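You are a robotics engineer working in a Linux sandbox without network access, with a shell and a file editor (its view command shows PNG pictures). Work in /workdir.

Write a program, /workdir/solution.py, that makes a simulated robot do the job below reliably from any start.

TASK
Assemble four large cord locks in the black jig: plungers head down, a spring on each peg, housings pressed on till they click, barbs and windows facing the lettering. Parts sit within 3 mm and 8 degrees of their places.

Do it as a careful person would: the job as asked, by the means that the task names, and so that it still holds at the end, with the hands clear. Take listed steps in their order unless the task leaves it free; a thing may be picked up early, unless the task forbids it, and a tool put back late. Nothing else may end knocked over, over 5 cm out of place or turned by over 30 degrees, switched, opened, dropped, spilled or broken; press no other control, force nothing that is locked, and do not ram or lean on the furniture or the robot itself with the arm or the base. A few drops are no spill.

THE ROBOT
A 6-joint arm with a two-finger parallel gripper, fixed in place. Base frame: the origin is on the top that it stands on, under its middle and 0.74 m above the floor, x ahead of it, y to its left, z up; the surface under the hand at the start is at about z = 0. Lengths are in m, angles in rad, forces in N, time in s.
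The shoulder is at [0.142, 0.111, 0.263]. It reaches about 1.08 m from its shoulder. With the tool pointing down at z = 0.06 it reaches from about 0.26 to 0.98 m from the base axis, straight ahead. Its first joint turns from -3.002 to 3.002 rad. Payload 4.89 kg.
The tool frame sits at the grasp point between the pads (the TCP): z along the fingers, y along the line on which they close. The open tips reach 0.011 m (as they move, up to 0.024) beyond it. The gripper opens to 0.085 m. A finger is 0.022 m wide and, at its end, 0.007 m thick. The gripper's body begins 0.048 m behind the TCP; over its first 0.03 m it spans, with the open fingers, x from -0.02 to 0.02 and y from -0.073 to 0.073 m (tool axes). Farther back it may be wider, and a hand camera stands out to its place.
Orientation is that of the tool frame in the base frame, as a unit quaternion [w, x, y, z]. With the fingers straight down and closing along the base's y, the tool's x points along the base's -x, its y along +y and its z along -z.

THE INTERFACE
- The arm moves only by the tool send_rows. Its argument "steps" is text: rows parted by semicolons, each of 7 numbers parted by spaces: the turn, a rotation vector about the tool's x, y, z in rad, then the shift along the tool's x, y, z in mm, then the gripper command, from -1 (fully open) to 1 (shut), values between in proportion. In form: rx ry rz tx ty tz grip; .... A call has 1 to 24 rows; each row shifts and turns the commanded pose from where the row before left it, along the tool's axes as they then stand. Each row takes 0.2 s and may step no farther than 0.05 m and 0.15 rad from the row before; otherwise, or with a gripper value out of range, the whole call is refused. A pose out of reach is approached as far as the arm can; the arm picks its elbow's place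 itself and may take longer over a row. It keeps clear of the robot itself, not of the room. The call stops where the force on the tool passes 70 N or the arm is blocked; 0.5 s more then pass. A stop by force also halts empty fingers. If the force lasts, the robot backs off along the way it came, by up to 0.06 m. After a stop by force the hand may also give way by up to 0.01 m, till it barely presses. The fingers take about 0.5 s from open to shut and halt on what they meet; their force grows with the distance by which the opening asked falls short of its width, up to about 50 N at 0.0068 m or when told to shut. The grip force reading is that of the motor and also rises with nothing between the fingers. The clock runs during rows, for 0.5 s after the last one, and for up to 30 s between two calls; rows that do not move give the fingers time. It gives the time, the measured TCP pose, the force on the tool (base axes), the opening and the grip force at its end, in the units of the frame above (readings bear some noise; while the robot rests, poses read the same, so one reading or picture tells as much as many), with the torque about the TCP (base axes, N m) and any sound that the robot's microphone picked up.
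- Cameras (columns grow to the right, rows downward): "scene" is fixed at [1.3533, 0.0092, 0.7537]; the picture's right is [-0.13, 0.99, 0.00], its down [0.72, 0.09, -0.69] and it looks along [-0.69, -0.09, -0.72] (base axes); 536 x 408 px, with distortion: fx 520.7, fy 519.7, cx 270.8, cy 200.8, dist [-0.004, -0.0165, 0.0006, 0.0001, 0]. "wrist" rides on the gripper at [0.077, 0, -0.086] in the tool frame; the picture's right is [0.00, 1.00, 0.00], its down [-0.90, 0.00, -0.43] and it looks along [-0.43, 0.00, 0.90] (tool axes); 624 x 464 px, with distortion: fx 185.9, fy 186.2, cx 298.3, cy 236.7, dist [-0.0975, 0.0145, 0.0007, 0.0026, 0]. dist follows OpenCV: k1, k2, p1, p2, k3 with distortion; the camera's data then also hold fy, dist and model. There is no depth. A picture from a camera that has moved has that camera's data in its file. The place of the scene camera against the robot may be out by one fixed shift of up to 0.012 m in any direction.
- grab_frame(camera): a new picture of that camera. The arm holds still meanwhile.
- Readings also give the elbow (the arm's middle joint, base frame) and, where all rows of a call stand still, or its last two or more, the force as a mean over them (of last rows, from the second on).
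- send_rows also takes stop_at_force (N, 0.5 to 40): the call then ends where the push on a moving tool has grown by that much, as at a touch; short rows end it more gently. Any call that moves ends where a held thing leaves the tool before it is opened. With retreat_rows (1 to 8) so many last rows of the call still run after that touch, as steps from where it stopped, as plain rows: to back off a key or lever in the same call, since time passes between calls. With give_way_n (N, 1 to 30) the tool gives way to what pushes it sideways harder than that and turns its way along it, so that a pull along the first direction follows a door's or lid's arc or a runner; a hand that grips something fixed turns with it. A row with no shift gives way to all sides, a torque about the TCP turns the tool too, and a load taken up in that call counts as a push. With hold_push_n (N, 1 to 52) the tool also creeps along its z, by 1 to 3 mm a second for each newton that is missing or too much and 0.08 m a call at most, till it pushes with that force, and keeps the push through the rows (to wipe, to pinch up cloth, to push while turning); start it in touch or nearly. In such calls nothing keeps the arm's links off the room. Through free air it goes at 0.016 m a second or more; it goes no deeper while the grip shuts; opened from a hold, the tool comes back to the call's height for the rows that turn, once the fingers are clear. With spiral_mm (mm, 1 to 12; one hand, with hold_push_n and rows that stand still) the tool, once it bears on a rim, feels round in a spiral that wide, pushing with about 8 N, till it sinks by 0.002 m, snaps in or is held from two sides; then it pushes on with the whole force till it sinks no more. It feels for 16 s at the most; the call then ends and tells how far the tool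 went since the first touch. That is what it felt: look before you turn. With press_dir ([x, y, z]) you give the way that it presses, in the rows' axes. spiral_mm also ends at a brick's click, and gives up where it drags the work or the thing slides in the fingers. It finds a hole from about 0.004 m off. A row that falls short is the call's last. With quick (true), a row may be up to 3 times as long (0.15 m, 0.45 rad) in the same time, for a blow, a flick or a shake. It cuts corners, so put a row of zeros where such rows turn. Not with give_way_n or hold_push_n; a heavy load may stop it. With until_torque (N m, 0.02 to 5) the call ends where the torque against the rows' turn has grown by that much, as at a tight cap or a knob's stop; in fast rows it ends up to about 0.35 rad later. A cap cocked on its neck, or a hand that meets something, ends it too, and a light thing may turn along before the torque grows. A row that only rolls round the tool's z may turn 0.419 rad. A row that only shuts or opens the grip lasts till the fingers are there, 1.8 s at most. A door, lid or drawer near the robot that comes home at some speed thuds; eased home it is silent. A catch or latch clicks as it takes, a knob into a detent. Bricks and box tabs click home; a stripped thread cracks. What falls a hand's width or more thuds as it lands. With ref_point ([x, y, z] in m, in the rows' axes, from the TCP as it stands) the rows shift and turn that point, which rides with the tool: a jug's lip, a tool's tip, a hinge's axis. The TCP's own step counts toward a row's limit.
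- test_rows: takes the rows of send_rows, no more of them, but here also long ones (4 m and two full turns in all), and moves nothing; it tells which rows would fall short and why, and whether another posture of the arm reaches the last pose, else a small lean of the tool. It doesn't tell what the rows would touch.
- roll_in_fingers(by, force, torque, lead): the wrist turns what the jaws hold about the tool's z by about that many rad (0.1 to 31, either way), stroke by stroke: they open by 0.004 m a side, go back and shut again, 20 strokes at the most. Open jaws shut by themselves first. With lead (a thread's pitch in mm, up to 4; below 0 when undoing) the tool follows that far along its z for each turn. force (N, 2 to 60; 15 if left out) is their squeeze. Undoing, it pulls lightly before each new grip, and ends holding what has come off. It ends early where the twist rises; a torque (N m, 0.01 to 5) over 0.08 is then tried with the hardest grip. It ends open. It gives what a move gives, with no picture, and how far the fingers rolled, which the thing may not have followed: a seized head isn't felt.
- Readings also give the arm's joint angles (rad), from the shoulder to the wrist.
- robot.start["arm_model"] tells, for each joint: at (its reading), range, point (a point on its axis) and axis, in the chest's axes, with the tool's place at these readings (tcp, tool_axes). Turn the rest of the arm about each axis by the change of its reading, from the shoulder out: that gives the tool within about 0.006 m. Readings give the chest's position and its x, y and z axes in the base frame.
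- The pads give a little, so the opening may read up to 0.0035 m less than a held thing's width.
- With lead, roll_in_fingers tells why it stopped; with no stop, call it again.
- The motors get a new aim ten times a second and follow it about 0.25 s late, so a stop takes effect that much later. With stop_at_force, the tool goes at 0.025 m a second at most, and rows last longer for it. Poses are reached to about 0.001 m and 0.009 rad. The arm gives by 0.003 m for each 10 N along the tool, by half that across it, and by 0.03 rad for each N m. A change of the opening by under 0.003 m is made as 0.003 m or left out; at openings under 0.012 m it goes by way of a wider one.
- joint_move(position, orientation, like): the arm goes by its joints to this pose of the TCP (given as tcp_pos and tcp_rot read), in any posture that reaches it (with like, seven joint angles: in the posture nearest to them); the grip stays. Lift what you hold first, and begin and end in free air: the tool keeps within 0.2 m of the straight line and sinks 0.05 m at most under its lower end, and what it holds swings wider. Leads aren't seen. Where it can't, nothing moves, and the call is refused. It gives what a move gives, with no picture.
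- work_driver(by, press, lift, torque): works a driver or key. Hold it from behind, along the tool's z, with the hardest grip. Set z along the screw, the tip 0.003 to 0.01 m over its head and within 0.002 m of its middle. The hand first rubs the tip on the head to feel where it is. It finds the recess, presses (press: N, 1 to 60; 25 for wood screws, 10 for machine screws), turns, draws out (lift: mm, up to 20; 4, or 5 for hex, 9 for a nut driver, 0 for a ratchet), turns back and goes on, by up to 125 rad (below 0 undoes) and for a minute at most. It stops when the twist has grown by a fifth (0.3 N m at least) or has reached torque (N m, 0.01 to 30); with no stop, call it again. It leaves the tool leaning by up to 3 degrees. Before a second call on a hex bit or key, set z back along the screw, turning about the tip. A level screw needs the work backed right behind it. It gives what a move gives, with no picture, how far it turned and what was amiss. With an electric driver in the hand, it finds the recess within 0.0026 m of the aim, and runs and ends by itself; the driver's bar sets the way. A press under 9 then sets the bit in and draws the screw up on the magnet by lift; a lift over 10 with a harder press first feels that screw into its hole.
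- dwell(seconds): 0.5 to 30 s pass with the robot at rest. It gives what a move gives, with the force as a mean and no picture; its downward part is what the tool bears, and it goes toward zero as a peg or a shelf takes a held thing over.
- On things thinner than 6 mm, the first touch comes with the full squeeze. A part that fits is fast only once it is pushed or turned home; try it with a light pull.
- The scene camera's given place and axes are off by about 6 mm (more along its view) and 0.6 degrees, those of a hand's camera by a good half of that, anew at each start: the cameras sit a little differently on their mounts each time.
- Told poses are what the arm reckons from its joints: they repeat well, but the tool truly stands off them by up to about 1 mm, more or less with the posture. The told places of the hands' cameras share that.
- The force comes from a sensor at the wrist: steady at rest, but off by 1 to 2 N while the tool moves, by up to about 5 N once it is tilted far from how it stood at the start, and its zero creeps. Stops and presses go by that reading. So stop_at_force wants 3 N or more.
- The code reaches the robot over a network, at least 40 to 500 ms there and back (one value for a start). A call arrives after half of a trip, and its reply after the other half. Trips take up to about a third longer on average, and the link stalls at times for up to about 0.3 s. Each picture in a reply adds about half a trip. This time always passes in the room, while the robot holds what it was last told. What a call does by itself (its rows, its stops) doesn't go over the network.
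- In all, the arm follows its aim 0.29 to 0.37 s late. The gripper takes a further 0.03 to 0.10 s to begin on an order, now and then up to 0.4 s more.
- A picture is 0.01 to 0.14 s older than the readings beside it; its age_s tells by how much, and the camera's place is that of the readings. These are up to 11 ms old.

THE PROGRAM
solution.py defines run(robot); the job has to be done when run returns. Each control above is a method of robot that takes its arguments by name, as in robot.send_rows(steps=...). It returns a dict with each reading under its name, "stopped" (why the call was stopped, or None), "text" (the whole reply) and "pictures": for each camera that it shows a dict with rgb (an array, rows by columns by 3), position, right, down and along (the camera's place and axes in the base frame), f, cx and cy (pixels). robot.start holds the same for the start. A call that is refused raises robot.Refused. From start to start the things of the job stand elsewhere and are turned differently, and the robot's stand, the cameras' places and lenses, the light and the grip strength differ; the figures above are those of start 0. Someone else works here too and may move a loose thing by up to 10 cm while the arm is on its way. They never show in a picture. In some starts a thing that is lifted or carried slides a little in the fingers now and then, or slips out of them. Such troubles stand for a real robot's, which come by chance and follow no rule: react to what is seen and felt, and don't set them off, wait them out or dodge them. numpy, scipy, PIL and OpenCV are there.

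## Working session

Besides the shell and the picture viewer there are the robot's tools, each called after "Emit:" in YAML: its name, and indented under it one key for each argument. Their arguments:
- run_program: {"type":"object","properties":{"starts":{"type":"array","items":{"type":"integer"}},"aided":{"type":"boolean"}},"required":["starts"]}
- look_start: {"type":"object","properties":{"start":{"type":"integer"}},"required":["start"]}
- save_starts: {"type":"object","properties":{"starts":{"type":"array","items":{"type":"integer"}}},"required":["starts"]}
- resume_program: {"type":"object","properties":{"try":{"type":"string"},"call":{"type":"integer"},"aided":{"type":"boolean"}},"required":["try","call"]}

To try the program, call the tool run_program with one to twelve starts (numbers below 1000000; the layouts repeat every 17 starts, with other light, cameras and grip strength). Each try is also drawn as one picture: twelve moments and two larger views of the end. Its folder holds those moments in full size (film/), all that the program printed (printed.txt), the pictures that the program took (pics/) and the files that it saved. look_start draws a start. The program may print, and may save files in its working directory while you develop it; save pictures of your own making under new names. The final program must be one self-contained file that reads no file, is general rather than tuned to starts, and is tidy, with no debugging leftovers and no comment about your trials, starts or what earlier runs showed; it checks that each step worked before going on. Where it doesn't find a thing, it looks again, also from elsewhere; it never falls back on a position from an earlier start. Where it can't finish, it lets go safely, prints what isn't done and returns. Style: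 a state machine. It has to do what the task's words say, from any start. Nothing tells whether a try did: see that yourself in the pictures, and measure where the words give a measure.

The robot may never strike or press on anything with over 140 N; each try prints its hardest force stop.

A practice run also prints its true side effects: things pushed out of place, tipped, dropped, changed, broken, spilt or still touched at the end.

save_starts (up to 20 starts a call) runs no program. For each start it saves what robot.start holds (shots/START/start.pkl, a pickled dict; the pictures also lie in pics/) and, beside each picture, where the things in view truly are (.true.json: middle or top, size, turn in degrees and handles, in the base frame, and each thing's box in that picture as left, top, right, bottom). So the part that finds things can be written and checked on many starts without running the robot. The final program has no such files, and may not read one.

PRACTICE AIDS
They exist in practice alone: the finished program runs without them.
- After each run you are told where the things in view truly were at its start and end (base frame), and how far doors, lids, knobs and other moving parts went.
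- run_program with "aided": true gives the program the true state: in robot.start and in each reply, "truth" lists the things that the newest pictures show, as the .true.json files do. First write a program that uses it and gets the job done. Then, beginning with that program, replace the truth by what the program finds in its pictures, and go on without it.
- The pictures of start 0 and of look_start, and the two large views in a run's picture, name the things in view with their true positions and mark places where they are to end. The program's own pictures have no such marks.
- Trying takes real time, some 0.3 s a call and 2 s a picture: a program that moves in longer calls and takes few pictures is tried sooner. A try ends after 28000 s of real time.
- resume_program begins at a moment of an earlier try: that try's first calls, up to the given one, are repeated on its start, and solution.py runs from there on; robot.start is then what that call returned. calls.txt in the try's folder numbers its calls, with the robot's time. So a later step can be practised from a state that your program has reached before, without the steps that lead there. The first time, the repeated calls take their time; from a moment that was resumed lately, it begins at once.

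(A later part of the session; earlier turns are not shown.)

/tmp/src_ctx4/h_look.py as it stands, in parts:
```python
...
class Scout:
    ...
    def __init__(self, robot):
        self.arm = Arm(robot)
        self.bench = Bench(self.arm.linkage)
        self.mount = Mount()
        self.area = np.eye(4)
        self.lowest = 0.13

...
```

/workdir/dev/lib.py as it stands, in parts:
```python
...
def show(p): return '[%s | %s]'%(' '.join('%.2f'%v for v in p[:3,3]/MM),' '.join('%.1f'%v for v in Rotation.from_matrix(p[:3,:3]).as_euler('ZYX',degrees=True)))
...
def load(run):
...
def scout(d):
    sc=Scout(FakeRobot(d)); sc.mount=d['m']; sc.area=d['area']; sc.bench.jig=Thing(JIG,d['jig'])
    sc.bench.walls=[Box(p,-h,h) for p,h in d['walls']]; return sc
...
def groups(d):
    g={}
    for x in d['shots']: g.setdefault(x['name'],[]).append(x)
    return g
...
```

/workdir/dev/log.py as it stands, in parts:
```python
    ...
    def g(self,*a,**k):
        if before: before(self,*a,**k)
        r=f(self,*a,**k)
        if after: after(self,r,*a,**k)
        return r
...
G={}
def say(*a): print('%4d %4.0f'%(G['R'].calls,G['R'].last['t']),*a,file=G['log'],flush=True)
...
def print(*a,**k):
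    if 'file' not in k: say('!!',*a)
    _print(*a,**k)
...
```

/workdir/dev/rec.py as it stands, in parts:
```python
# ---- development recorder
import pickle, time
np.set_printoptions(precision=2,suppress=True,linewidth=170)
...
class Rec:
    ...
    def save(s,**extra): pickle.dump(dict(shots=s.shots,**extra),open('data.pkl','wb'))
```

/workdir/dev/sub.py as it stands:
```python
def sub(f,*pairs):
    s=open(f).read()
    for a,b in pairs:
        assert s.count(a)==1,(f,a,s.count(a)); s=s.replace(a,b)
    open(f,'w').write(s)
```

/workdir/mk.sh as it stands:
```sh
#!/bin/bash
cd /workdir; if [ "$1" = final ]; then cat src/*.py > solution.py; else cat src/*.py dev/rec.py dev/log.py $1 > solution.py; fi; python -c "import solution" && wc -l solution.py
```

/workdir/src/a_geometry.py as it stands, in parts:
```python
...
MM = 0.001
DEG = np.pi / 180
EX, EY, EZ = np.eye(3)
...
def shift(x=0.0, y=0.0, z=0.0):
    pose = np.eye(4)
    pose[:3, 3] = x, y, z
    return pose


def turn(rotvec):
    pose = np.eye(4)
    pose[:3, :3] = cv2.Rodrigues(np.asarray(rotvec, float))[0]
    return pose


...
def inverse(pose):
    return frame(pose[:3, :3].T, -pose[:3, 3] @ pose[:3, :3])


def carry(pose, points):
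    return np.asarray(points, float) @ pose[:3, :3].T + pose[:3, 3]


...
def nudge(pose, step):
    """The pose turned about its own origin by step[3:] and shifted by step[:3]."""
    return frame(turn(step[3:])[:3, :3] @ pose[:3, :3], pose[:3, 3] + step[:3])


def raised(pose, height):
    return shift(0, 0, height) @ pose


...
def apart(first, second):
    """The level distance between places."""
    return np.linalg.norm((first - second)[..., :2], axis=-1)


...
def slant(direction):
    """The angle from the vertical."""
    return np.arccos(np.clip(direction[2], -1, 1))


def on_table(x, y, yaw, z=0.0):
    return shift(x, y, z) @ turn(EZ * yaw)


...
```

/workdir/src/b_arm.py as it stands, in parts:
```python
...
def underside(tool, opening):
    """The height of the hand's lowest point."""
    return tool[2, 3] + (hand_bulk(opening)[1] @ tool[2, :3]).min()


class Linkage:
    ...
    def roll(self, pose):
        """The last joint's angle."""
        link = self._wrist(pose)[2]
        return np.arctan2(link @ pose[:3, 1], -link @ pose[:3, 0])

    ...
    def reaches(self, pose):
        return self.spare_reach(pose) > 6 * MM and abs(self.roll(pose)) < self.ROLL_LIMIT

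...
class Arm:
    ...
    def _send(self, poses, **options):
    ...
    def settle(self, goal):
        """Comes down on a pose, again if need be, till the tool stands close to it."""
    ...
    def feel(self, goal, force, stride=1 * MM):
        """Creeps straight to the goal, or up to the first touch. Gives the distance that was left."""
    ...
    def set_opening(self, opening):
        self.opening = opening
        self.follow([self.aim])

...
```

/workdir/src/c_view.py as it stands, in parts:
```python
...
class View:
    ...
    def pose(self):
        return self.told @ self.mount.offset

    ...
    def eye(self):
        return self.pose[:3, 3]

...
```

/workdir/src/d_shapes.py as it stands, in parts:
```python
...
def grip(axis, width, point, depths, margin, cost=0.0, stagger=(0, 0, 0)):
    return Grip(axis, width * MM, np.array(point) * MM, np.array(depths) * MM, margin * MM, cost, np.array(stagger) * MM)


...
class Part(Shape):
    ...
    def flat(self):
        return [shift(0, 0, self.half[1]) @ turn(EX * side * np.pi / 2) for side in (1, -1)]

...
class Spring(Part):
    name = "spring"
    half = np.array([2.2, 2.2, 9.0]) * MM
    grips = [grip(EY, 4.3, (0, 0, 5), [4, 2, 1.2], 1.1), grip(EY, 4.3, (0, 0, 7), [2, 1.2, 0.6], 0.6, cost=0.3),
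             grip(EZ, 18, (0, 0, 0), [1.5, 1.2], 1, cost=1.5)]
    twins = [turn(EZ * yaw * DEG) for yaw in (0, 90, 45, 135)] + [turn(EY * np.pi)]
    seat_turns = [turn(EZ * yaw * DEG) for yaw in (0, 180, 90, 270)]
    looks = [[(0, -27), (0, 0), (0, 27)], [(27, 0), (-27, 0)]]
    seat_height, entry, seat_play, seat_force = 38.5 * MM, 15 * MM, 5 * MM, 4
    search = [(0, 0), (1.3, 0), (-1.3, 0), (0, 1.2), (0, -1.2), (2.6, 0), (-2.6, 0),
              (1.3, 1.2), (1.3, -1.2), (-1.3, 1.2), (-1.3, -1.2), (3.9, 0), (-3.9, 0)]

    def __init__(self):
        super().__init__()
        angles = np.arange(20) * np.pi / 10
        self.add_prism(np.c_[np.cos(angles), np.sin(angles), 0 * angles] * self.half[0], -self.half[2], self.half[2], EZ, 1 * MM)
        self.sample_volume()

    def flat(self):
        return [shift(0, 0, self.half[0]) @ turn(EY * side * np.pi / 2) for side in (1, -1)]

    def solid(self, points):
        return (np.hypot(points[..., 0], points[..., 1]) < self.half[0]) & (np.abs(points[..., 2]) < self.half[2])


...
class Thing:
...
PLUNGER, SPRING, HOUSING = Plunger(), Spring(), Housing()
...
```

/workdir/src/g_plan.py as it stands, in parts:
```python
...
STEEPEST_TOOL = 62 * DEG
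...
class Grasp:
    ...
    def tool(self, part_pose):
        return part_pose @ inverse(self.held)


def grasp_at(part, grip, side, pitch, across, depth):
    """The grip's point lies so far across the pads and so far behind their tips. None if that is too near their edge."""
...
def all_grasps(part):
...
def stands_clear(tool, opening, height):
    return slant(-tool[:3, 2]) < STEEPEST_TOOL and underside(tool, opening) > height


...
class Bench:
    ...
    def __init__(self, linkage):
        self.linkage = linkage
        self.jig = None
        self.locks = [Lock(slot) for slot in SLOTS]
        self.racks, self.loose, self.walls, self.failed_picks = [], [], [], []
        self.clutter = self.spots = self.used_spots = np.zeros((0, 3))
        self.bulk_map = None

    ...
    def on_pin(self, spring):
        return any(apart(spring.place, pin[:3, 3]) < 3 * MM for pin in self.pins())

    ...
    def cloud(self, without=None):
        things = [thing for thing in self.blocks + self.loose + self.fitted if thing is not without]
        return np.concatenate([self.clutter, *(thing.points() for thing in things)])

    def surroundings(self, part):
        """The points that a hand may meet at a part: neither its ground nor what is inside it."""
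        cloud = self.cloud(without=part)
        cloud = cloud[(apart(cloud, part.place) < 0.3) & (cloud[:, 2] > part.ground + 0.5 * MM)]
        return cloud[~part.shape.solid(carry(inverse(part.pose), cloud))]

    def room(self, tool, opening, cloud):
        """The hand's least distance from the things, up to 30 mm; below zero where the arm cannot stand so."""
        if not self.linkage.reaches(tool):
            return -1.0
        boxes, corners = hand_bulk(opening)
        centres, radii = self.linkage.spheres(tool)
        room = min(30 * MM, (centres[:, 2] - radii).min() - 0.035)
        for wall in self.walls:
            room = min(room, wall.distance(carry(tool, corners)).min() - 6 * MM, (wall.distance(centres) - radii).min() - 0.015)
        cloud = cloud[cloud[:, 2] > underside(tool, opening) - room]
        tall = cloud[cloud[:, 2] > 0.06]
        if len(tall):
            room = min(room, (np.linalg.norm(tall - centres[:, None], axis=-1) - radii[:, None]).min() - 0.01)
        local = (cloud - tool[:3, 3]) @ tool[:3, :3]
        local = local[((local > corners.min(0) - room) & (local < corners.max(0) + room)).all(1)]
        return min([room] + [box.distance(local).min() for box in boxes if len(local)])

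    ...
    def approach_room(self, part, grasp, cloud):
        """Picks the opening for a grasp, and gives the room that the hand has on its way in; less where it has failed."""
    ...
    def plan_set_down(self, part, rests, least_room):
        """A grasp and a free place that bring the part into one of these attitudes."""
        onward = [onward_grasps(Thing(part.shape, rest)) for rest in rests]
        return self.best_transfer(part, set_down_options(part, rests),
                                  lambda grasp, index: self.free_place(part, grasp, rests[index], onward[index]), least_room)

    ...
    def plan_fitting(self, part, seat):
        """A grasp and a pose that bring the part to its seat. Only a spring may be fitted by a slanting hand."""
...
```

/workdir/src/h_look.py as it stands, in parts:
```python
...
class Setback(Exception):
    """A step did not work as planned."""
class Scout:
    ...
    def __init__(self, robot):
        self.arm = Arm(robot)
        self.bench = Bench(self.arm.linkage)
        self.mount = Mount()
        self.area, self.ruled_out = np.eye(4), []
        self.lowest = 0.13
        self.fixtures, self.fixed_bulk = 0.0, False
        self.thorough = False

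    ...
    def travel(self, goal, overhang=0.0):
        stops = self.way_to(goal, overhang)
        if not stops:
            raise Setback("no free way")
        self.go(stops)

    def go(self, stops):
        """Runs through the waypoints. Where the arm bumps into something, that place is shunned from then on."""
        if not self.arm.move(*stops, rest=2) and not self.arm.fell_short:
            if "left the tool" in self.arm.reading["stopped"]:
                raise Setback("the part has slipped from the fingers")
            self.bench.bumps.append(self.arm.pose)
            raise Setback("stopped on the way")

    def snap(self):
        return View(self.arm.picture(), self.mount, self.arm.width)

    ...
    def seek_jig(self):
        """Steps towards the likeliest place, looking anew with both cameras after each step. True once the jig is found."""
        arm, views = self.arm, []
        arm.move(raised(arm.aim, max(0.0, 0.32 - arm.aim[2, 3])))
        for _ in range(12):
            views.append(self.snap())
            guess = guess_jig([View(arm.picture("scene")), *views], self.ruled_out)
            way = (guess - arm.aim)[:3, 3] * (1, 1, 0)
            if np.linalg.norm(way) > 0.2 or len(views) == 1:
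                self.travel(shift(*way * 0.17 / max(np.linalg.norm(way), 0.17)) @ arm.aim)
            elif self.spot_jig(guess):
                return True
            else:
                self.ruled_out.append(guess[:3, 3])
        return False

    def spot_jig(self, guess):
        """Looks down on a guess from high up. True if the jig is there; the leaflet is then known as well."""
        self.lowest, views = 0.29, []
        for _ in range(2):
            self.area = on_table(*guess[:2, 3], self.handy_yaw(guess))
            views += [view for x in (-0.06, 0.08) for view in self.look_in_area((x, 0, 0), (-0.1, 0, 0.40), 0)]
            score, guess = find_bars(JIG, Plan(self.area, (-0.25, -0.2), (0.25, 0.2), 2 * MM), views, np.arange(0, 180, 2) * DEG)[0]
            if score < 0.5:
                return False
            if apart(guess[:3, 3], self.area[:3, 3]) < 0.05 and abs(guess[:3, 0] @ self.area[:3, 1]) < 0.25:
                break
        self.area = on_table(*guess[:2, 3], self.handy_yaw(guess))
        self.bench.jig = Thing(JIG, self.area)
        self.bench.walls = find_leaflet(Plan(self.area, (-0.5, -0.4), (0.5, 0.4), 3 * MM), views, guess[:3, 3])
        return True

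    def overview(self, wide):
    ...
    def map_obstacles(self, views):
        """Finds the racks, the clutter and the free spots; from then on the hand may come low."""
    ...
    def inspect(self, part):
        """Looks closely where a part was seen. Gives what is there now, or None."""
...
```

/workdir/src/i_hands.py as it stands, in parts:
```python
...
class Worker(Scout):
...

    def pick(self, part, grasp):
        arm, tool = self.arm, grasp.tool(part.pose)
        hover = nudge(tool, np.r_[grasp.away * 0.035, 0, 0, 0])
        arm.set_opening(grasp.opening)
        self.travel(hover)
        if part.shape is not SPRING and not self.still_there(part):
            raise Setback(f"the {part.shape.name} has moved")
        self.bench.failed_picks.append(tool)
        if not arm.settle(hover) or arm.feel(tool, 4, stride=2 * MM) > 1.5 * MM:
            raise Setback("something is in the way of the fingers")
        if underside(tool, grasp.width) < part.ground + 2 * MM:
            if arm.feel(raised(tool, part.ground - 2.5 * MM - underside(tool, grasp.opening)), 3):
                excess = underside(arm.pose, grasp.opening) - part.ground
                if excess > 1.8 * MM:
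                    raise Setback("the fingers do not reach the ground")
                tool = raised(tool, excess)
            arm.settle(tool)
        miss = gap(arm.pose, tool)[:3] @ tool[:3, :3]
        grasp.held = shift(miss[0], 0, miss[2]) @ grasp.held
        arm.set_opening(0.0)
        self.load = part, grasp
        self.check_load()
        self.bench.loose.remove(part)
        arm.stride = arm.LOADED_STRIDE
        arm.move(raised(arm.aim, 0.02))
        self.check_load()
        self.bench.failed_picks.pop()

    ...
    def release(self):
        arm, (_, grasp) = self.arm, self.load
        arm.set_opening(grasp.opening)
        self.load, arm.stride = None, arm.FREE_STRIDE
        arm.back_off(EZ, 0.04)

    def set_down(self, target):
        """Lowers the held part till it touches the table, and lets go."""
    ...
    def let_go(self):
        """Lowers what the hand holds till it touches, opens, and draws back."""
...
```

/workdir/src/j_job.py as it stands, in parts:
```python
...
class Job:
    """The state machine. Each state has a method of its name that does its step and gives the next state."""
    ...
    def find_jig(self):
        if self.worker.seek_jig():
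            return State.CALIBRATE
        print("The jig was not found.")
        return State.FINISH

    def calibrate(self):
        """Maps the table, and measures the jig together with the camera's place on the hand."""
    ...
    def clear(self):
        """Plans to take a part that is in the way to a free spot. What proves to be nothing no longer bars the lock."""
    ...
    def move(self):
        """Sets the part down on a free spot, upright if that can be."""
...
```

```bash
cd /workdir && python - <<'E'
exec(open('dev/sub.py').read())
sub('src/h_look.py',
('''            if np.linalg.norm(way) > 0.2 or len(views) == 1:
                self.travel(shift(*way * 0.17 / max(np.linalg.norm(way), 0.17)) @ arm.aim)
            elif self.spot_jig(guess):
                return True
            else:
                self.ruled_out.append(guess[:3, 3])
        return False
''','''            try:
                if np.linalg.norm(way) < 0.2 and len(views) > 1:
                    self.spot_jig(guess)
                    return True
                self.travel(shift(*way * 0.17 / max(np.linalg.norm(way), 0.17)) @ arm.aim)
            except Setback:
                ruled_out.append(guess[:3, 3])
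        return False
'''),
('''        arm, views = self.arm, []
        arm.move(raised''','''        arm, views, ruled_out = self.arm, [], []
        arm.move(raised'''),
('*views], self.ruled_out)','*views], ruled_out)'),
('''        self.area, self.ruled_out = np.eye(4), []
''','''        self.area = np.eye(4)
'''),
('''from high up. True if the jig is there; the leaflet is then known as well."""''','''from high up, and finds the jig there and the leaflet behind it."""'''),
('''            if score < 0.5:
                return False
''','''            if score < 0.5:
                raise Setback("the jig is not there")
'''),
('''views, guess[:3, 3])
        return True
''','''views, guess[:3, 3])
'''),
('''        self.go(stops)

    def go''','''        self.go(stops)
        if self.arm.fell_short:
            raise Setback("out of reach")

    def go'''),
('self.bench.bumps.append(self.arm.pose)','self.bench.bumps.append(self.arm.pose[:3, 3])'))
sub('src/g_plan.py',
('''        self.racks, self.loose, self.walls, self.failed_picks = [], [], [], []
''','''        self.racks, self.loose, self.walls, self.failed_picks, self.bumps = [], [], [], [], []
'''),
('''        if not self.linkage.reaches(tool):
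            return -1.0
        boxes, corners''','''        if not self.linkage.reaches(tool) or any(apart(tool[:3, 3], bump) < 0.03 and tool[2, 3] < bump[2] + 0.025 for bump in self.bumps):
            return -1.0
        boxes, corners'''))
E
cat > /tmp/a.py <<'E'
exec(open('/workdir/dev/lib.py').read())
d=load('029_start78'); g=groups(d); sc=scout(d); b=sc.bench
k=[k for k in g if k.startswith('calibrate')][0]
sc.map_obstacles([x['view'] for x in g[k]][:-7])
for l in b.locks: l.parts.append(Thing(PLUNGER,b.seat(l,PLUNGER)))
for z in (7,5,4,3):
  for dep in (.6,.9):
    SPRING.grips=[grip(EY,4.3,(0,0,z),[dep],.6)]
    p=Thing(SPRING,on_table(.6455,-.092,55*DEG,.0022)@turn(EY*np.pi/2)); b.loose=[p]
    pl=b.plan_fitting(p,b.seat(b.locks[3],SPRING))
    if not pl: print(z,dep,None); continue
    gr,seat=pl; t=gr.tool(seat)
    print(z,dep,show(gr.held),'under %.2f'%(underside(gr.tool(p.pose),gr.width)/MM),'seat tilt %.0f'%(slant(-t[:3,2])/DEG),'room %.1f'%(b.room(t,gr.width,b.cloud(p))/MM),'room-2 %.1f'%(b.room(raised(t,-2*MM),gr.width,b.cloud(p))/MM))
E
python /tmp/a.py
```

```text
7 0.6 [4.25 0.00 28.59 | 0.0 -45.0 180.0] under 0.50 seat tilt 45 room 3.1 room-2 1.7
7 0.9 [-3.47 0.00 27.35 | -180.0 -55.0 -180.0] under 0.43 seat tilt 55 room 1.5 room-2 0.3
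5 0.6 [-6.33 0.00 27.73 | 180.0 -35.0 180.0] under 0.38 seat tilt 35 room 2.4 room-2 1.1
5 0.9 None
4 0.6 [-6.91 0.00 26.91 | 180.0 -35.0 180.0] under 0.38 seat tilt 35 room 1.9 room-2 0.3
4 0.9 None
3 0.6 [-7.48 0.00 26.09 | 0.0 35.0 180.0] under 0.38 seat tilt 35 room 1.1 room-2 -0.5
3 0.9 None
```

```bash
cd /workdir && cat > dev/x_spring.py <<'E'
def run(robot):
    R=G['R']=Rec(robot); G['log']=open('log.txt','w'); job=Job(R); w=job.worker; b=job.bench; arm=job.arm
    job.find_jig(); job.calibrate()
    all_=SPRING.grips; rng=np.random.default_rng(1); res={}
    def lay(p,gr):
        for _ in range(30):
            t=on_table(*b.spots[rng.choice(np.argsort(apart(b.spots,b.jig.place+np.array([-.1,.17,0])))[:25])][:2],rng.uniform(-3.1,3.1))
            for rest in SPRING.flat():
                tool=gr.tool(t@rest)
                if stands_clear(tool,gr.width,-1.3*MM) and all(b.room(raised(tool,h),gr.width+12*MM,b.cloud(p))>.01 for h in(0,.05,.09)) and abs(arm.linkage.roll(tool))<2:
                    return w.set_down(t@rest)
        raise Setback('no lay')
    p=None
    for n in range(30):
        try:
            if p is None:
                p=w.inspect([q for q in b.loose if q.shape is SPRING and b.on_pin(q)][0]); SPRING.grips=all_
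                gr,t=b.plan_set_down(p,SPRING.flat(),0); w.pick(p,gr); lay(p,gr)
            T=[t for t in (w.snap() and R.truth) if t['name']=='large lock spring' and t['centre'][2]<.012]
            if T: p.pose[:2,3]=min(T,key=lambda t:apart(p.place,np.array(t['centre'])))['centre'][:2]
            if p not in b.loose: b.loose.append(p)
            p=w.inspect(p)
            if p is None or p.upright: p=None; continue
            z,pitch=[(7,45),(4,45),(4,35)][n%3]
            SPRING.grips=[grip(EY,4.3,(0,0,z),[.6],.6)]
            base=p.pose; opts=[]
            for tw in (np.eye(4),turn(EY*np.pi)):
                p.pose=base@tw
                opts+=[(abs(arm.linkage.roll(g.tool(p.pose))),g,p.pose) for g in all_grasps(p) if abs(slant(-g.tool(p.pose)[:3,2])/DEG-pitch)<2 and underside(g.tool(p.pose),g.width)<.6*MM and slant(-g.tool(np.eye(4))[:3,2])<STEEPEST_TOOL and b.approach_room(p,g,b.surroundings(p))>.8*MM]
            if not opts: say('noopt'); p.pose=base; continue
            _,gr,p.pose=min(opts,key=lambda o:o[0])
            try: w.pick(p,gr); ok=1
            except Setback: ok=0
            say('RESULT',z,pitch,ok,'w %.1f'%(arm.width/MM),'under %.2f'%(underside(arm.pose,4.3*MM)/MM)); res.setdefault((z,pitch),[]).append(ok)
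            if ok: lay(p,gr)
            else: w.release(); b.failed_picks.clear()
        except Setback as e:
            say('!!',e); w.let_go(); p=None
        except IndexError: break
    print(res); R.save(mount=w.mount.offset,jig=b.jig.pose,area=w.area,walls=[(x.pose,x.half) for x in b.walls],start={k:v for k,v in robot.start.items() if k!='pictures'})
E
./mk.sh dev/x_spring.py
```

```text
2409 solution.py
```

Emit:
run_program:
  starts: [68]
  aided: true

```text
start 68: the program crashed; ended at 935 s after 420 calls; force stops 1, the hardest at 70 N; side effects: big spring is still touched; picture: runs/033_start68/film.png
truly, at the start (base frame, m): large lock plunger middle [0.851, -0.18, 0.012], turned -144.0 degrees; large lock spring middle [0.666, -0.075, 0.023], turned -178.0 degrees; large lock plunger middle [0.866, 0.027, 0.012], turned -42.0 degrees; large lock spring middle [0.628, -0.077, 0.023], turned -178.0 degrees; large lock plunger middle [0.741, -0.105, 0.012], turned 2.0 degrees; large lock spring middle [0.59, -0.078, 0.023], turned -178.0 degrees; large lock plunger middle [0.943, -0.121, 0.012], turned -125.0 degrees; large lock spring middle [0.552, -0.08, 0.023], turned -178.0 degrees; large lock housing middle [0.769, 0.043, 0.007], turned 9.0 degrees; large lock housing middle [0.694, 0.0, 0.007], turned -161.0 degrees; large lock housing middle [0.924, -0.182, 0.007], turned -148.0 degrees; large lock housing middle [0.51, -0.013, 0.007], turned 140.0 degrees; spring rack middle [0.609, -0.077, 0.011], turned -178.0 degrees; yellow drawcord middle [0.464, -0.077, 0.003]; yellow cord tip middle [0.484, -0.164, 0.006], turned -180.0 degrees; red drawcord middle [0.377, -0.077, 0.003]
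truly, at the end (base frame, m): large lock plunger middle [0.851, -0.18, 0.012], turned -144.0 degrees; large lock spring middle [0.666, -0.076, 0.023], turned -178.0 degrees; large lock plunger middle [0.866, 0.027, 0.012], turned -42.0 degrees; large lock spring middle [0.628, -0.077, 0.023], turned -178.0 degrees; large lock plunger middle [0.741, -0.105, 0.012], turned 2.0 degrees; large lock spring middle [0.579, 0.051, 0.002], turned -31.0 degrees; large lock housing middle [0.739, 0.113, 0.007], turned 11.0 degrees; large lock housing middle [0.694, 0.0, 0.007], turned -161.0 degrees; large lock housing middle [0.51, -0.013, 0.007], turned 140.0 degrees; spring rack middle [0.609, -0.078, 0.011], turned -178.0 degrees; yellow drawcord middle [0.464, -0.077, 0.003]; yellow cord tip middle [0.484, -0.164, 0.006], turned -180.0 degrees; red drawcord middle [0.377, -0.077, 0.003]; yellow cord tip middle [0.442, -0.164, 0.006], turned -180.0 degrees; plunger rack middle [0.856, -0.05, 0.007], turned -180.0 degrees; red cord tip middle [0.398, -0.164, 0.006], turned -180.0 degrees
solution.py:2326: UserWarning: Gimbal lock detected. Setting third angle to zero since it is not possible to uniquely determine all angles.
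  if after: after(self,r,*a,**k)
Traceback (most recent call last):
  File "solution.py", line 2405, in run
    else: w.release(); b.failed_picks.clear()
          ~~~~~~~~~^^
  File "solution.py", line 1973, in release
    arm, (_, grasp) = self.arm, self.load
         ^^^^^^^^^^
TypeError: cannot unpack non-iterable NoneType object
```

```bash
cd /workdir && head -8 runs/033_start68/log.txt | cut -c1-150; grep "RESULT\|STOP\|!!\|noopt\|NEW large lock hous" runs/033_start68/log.txt | cut -c1-200; tail -12 runs/033_start68/log.txt | cut -c1-200
```

```text
   0    0 == find_jig None None
  10   13 == calibrate None None
  41   74 jig [751.6 -144.5 0.0 | -180.0 0.0 0.0] mount [-0.4 -0.3 0.4 | -0.1 0.3 -0.5] [('s', 0.9), ('s', 0.9), ('s', 0.9), ('s', 0.9), ('h', 0.89), 
  47  112 insp spring [551.6 -79.7 23.0 | 92.1 0.0 0.0] 0.90 lead 0.0 gr 14 true [552 -80  23] y-178 t0 d[ 0.4 -0.3  0. ]
  47  112 pick w4.3 o16.3 tilt 35 camz -0.57 held [-5.2 0.0 28.0 | 0.0 35.0 180.0] under 16.8
  54  129    lifted w 4.9 [551.0 -79.7 42.8 | 92.2 0.1 0.2] true [551 -79  43] y-178 t2 d[-0.   0.7  0.2]
  57  137    carried w 4.9 [623.2 29.2 37.3 | -135.3 -89.8 5.4] true [623  30  37] y-42 t90 d[-0.2  0.8 -0.3]
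  59  143    feel left 6.1 under 0.6 xy [0.31 0.06] F [-0.8 -1.3  0.1] 
  81  191    STOP stopped in row 1: the force on the tool passed its limit at 70 N (the readings are from after the stop); the commanded pose is now the measured one [] w 5.9 None
  82  192 RESULT 7 45 0 w 0.0 under 22.18
 110  247 RESULT 4 45 1 w 4.9 under 20.63
 127  288 noopt
 148  340 RESULT 7 45 0 w 0.0 under 1.46
 175  393 RESULT 4 45 1 w 4.6 under 20.83
 193  431 noopt
 210  477 RESULT 7 45 0 w 0.0 under 1.29
 231  523 RESULT 4 45 0 w 0.0 under 3.92
 245  550 noopt
 268  605 RESULT 7 45 0 w 0.0 under 0.96
 296  660 RESULT 4 45 1 w 4.9 under 20.69
 313  694 noopt
 334  737 RESULT 7 45 1 w 4.9 under 20.90
 362  801 RESULT 4 45 0 w 1.8 under 1.67
 420  935 RESULT 7 45 0 w 16.1 under 2.30
 359  797    feel left 3.2 under 0.7 xy [-0.02  0.46] F [-0.4  1.   0.3] 
 362  801 RESULT 4 45 0 w 1.8 under 1.67
 381  844 insp NONE for spring [665.0 91.5 2.2 | 79.5 90.0 0.0] 0.81
 387  853 insp spring [590.0 -78.3 23.0 | 92.2 0.0 0.0] 0.90 lead 0.0 gr 14 true [590 -78  23] y-178 t0 d[0.  0.3 0. ]
 387  853 pick w4.3 o16.3 tilt 35 camz -0.57 held [-5.2 0.0 28.0 | 180.0 -35.0 180.0] under 16.8
 397  875    lifted w 5.6 [589.8 -78.6 42.6 | 92.0 0.0 0.3] true [590 -80  42] y173 t2 d[ 0.2 -1.4 -0.6]
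 400  886    carried w 5.6 [580.6 50.3 36.8 | 22.3 89.9 142.6] true [581  50  38] y-31 t89 d[ 0.4 -0.3  1.2]
 402  892    feel left 8.1 under 2.5 xy [ 0.52 -0.72] F [-1.4  2.   0.2] 
 415  918 insp spring [579.3 50.8 2.2 | 59.4 90.0 0.0] 0.79 lead 0.0 gr 0 true [579  51   2] y-31 t90 d[-0.3  0.2 -0.2]
 415  918 pick w4.3 o16.3 tilt 45 camz 0.71 held [-4.3 0.0 28.6 | -180.0 -45.0 -180.0] under 0.5
 420  935    feel left 1.8 under 2.4 xy [-0.05  0.54] F [-0.7  0.1 -0.1] 
 420  935 RESULT 7 45 0 w 16.1 under 2.30
```

```bash
cd /workdir && python - <<'E'
s=open('dev/x_spring.py').read()
a=s.index("            z,pitch=[(7"); e=s.index("        except Setback as e:")
s=s[:a]+'''            z,pitch,op,low=VAR[n%len(VAR)]
            base=p.pose; opts=[]
            for tw,side,sg,ac in product((np.eye(4),turn(EY*np.pi)),(1,-1),(1,-1),(1,-1)):
                p.pose=base@tw
                pt=carry(inverse(p.pose),carry(p.pose,(0,0,z*MM))-EZ*1.8*MM)/MM
                g=grasp_at(p,grip(EY,4.3,pt,[.01],0),side,sg*pitch*DEG,ac*10.99*MM,.01*MM); g.opening=op*MM; t=g.tool(p.pose)
                if underside(t,g.width)>.3*MM and slant(-g.tool(np.eye(4))[:3,2])<75*DEG and b.room(t,g.opening,b.surroundings(p))>2*MM and arm.linkage.reaches(raised(t,.08)): opts.append((abs(arm.linkage.roll(t)),g,p.pose))
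            if not opts: say('noopt'); p.pose=base; continue
            _,gr,p.pose=min(opts,key=lambda o:o[0]); tool=gr.tool(p.pose)
            hover=nudge(tool,np.r_[gr.away*.035,0,0,0]); arm.set_opening(gr.opening); w.travel(hover); arm.settle(hover); arm.feel(tool,4,stride=2*MM)
            arm.feel(raised(tool,-2.9*MM),3); ex=underside(arm.pose,gr.opening); f0=arm.force
            if not low: arm.settle(raised(tool,ex))
            elif low==2: arm.aim=arm.pose; arm.opening=gr.opening; arm._send([arm.aim]*4,hold_push_n=3,press_dir=list(-arm.pose[2,:3])); 
            u=underside(arm.pose,gr.opening); f1=arm.force
            R.tag='before%d'%n; w.snap(); T=min([t for t in R.truth if t['name']=='large lock spring'],key=lambda t:apart(p.place,np.array(t['centre'])))
            loc=carry(inverse(arm.pose),T['centre'])/MM
            arm.set_opening(0.0); wd=arm.width; f2=arm.force; st=arm.reading['stopped']; R.tag='after%d'%n; w.snap()
            w.load=p,gr; b.loose.remove(p); arm.stride=arm.LOADED_STRIDE; arm.move(raised(arm.aim,.02)); ok=int(4<arm.width/MM<6)
            say('RESULT',n,(z,pitch,op,low),ok,'w %.1f %.1f'%(wd/MM,arm.width/MM),'touch %.2f under %.2f'%(ex/MM,u/MM),'Fz',f0[2],f1[2],f2[2],'y %.1f'%loc[1],st or ''); res.setdefault((z,pitch,op,low),[]).append(ok)
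            if ok: lay(p,gr)
            else: w.release()
'''+s[e:]
s=s.replace("range(30):\n        try","range(36):\n        try")
s+='\nVAR=[(4,45,16.3,0),(4,45,16.3,2),(4,28,16.3,2),(4,45,10,2)]\n'
open('dev/x_spring.py','w').write(s)
E
./mk.sh dev/x_spring.py
```

```text
2419 solution.py
```

Emit:
run_program:
  starts: [76]
  aided: true

```text
start 76: the program ran to its end; ended at 2222 s after 1121 calls; force stops 0; side effects: none; picture: runs/034_start76/film.png
truly, at the start (base frame, m): large lock plunger middle [0.715, 0.05, 0.012], turned 157.0 degrees; large lock spring middle [0.629, -0.018, 0.023], turned 178.0 degrees; large lock plunger middle [0.976, -0.055, 0.012], turned 114.0 degrees; large lock spring middle [0.591, -0.017, 0.023], turned 178.0 degrees; large lock plunger middle [0.502, -0.28, 0.012], turned 10.0 degrees; large lock spring middle [0.553, -0.016, 0.023], turned 178.0 degrees; large lock plunger middle [0.715, -0.099, 0.012], turned 119.0 degrees; large lock spring middle [0.515, -0.015, 0.023], turned 178.0 degrees; large lock housing middle [0.928, 0.005, 0.007], turned -84.0 degrees; large lock housing middle [0.639, -0.103, 0.007], turned 91.0 degrees; large lock housing middle [0.564, -0.252, 0.007], turned 171.0 degrees; large lock housing middle [0.851, 0.019, 0.007], turned 164.0 degrees; yellow cord tip middle [0.435, -0.164, 0.006], turned 180.0 degrees; housing rack middle [0.703, -0.235, 0.011], turned 180.0 degrees; spring rack middle [0.572, -0.017, 0.011], turned 178.0 degrees; yellow cord tip middle [0.394, -0.164, 0.006], turned -180.0 degrees
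truly, at the end (base frame, m): large lock spring middle [0.582, 0.09, 0.002], turned 72.0 degrees; large lock spring middle [0.591, -0.017, 0.023], turned 179.0 degrees; large lock spring middle [0.553, -0.016, 0.023], turned 179.0 degrees; large lock plunger middle [0.715, -0.099, 0.012], turned 119.0 degrees; large lock spring middle [0.515, -0.015, 0.023], turned 179.0 degrees; large lock housing middle [0.928, 0.005, 0.007], turned -84.0 degrees; large lock housing middle [0.639, -0.103, 0.007], turned 91.0 degrees; large lock housing middle [0.851, 0.019, 0.007], turned 164.0 degrees; spring rack middle [0.572, -0.017, 0.011], turned 179.0 degrees; yellow drawcord middle [0.415, -0.078, 0.003]; plunger rack middle [0.808, -0.05, 0.007], turned 180.0 degrees; yellow cord tip middle [0.435, -0.164, 0.006], turned 180.0 degrees; red drawcord middle [0.328, -0.078, 0.003]; yellow cord tip middle [0.394, -0.164, 0.006], turned -180.0 degrees; housing rack middle [0.703, -0.235, 0.011], turned 180.0 degrees; red cord tip middle [0.349, -0.164, 0.006], turned 180.0 degrees
solution.py:2326: UserWarning: Gimbal lock detected. Setting third angle to zero since it is not possible to uniquely determine all angles.
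  if after: after(self,r,*a,**k)
{(4, 45, 16.3, 0): [0, 0, 1, 1, 1, 1, 0, 1, 1], (4, 45, 16.3, 2): [1, 1, 1, 1, 1, 1, 1, 1, 1], (4, 28, 16.3, 2): [1, 1, 1, 1, 1, 1, 1, 1, 1], (4, 45, 10, 2): [1, 1, 1, 1, 1, 1, 1, 1, 1]}
```

```bash
cd /workdir && grep "RESULT" runs/034_start76/log.txt | cut -c11-120 | sort -k3,6 | awk 'NR<=13 || /16.3, 0/'; head -3 runs/034_start76/log.txt | cut -c1-100
```

```text
RESULT 10 (4, 28, 16.3, 2) 1 w 4.6 4.6 touch 0.25 under 0.25 Fz 1.4 1.4 3.0 y 1.7 
RESULT 14 (4, 28, 16.3, 2) 1 w 4.9 4.9 touch 0.38 under 0.08 Fz 1.3 3.6 0.8 y 0.8 
RESULT 18 (4, 28, 16.3, 2) 1 w 4.9 4.9 touch 0.29 under 0.29 Fz 2.3 5.2 5.0 y 0.7 
RESULT 2 (4, 28, 16.3, 2) 1 w 4.9 4.9 touch 0.49 under 0.49 Fz 1.6 1.2 1.2 y 0.4 
RESULT 22 (4, 28, 16.3, 2) 1 w 4.9 4.9 touch 0.29 under 0.29 Fz 2.4 2.2 2.2 y -0.9 
RESULT 26 (4, 28, 16.3, 2) 1 w 4.6 4.6 touch 0.16 under 0.12 Fz 1.3 1.2 3.2 y 1.1 
RESULT 30 (4, 28, 16.3, 2) 1 w 4.6 4.6 touch 0.42 under 0.38 Fz 1.3 1.1 1.0 y -1.4 
RESULT 34 (4, 28, 16.3, 2) 1 w 4.9 4.9 touch 0.29 under 0.29 Fz 1.6 1.3 1.6 y -0.1 
RESULT 6 (4, 28, 16.3, 2) 1 w 4.9 4.9 touch 0.25 under 0.25 Fz 1.9 1.5 1.7 y 0.0 
RESULT 11 (4, 45, 10, 2) 1 w 4.9 4.9 touch 0.32 under 0.32 Fz 1.6 1.2 1.6 y 0.2 
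RESULT 15 (4, 45, 10, 2) 1 w 4.9 4.9 touch 0.04 under 0.04 Fz 2.9 5.4 5.1 y -0.9 
RESULT 19 (4, 45, 10, 2) 1 w 4.9 4.9 touch 0.21 under 0.21 Fz 2.0 1.7 1.6 y -1.0 
RESULT 23 (4, 45, 10, 2) 1 w 4.9 4.9 touch 0.15 under 0.15 Fz 1.8 1.3 3.8 y 0.5 
RESULT 0 (4, 45, 16.3, 0) 0 w 0.0 0.0 touch 0.17 under 0.62 Fz 1.1 0.4 8.8 y 0.3 
RESULT 12 (4, 45, 16.3, 0) 1 w 4.9 4.9 touch 0.15 under 0.71 Fz 3.0 2.3 2.6 y -0.0 
RESULT 16 (4, 45, 16.3, 0) 1 w 4.6 4.6 touch 0.19 under 0.79 Fz 1.5 1.0 0.8 y 0.7 
RESULT 20 (4, 45, 16.3, 0) 1 w 4.6 4.6 touch 0.21 under 0.82 Fz 3.4 2.3 2.8 y 0.1 
RESULT 24 (4, 45, 16.3, 0) 0 w 0.0 0.0 touch 0.27 under 0.65 Fz 1.7 1.2 9.1 y 1.0 
RESULT 28 (4, 45, 16.3, 0) 1 w 4.6 4.6 touch 0.15 under 1.15 Fz 2.9 2.2 2.4 y 0.1 
RESULT 32 (4, 45, 16.3, 0) 1 w 4.9 4.9 touch 0.28 under 0.87 Fz 2.4 1.4 1.3 y -0.8 
RESULT 4 (4, 45, 16.3, 0) 0 w 0.0 0.0 touch 0.33 under 0.80 Fz -0.2 -0.7 6.0 y -0.4 
RESULT 8 (4, 45, 16.3, 0) 1 w 4.9 4.9 touch 0.21 under 0.54 Fz 3.0 2.3 2.0 y 0.5 
   0    0 == find_jig None None
  10   11 == calibrate None None
  41   67 jig [703.0 -145.2 0.0 | 180.0 0.0 0.0] mount [2.0 -1.1 0.5 | 0.2 -0.0 0.2] [('s', 0.9), ('
```

```bash
cd /workdir && python - <<'E'
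exec(open('dev/sub.py').read())
sub('src/d_shapes.py',
('''grip(EY, 4.3, (0, 0, 7), [2, 1.2, 0.6], 0.6, cost=0.3),
             grip(EZ, 18,''','''grip(EY, 4.3, (0, 0, 7), [2, 1.2], 1.1, cost=0.5),
             grip(EY, 4.3, (0, 0, 4), [0.6], 0.6, cost=0.3), grip(EZ, 18,'''))
sub('src/i_hands.py',
('''        if underside(tool, grasp.width) < part.ground + 2 * MM:
            if arm.feel(raised(tool, part.ground - 2.5 * MM - underside(tool, grasp.opening)), 3):
                excess = underside(arm.pose, grasp.opening) - part.ground
                if excess > 1.8 * MM:
                    raise Setback("the fingers do not reach the ground")
                tool = raised(tool, excess)
            arm.settle(tool)
''','''        if underside(tool, grasp.width) < part.ground + 2 * MM:
            tool = raised(tool, self.feel_ground(part, tool))
            if part.shape is not SPRING:  # a spring would roll under fingertips that stand off the ground
                arm.settle(tool)
'''),
('''    def pick(self, part, grasp):''','''    def feel_ground(self, part, tool):
        """Lowers the fingers onto what the part rests on. Gives how much higher that is than thought."""
        arm = self.arm
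        touched = arm.feel(raised(tool, part.ground - 2.5 * MM - underside(tool, arm.opening)), 3)
        excess = underside(arm.pose, arm.opening) - part.ground if touched else 0.0
        if excess > 1.8 * MM:
            raise Setback("the fingers do not reach the ground")
        return excess

    def pick(self, part, grasp):'''))
E
sed -i 's/^import pickle, time$/import pickle, time, warnings; warnings.simplefilter("ignore")/' dev/rec.py; ./mk.sh
```

```text
2375 solution.py
```

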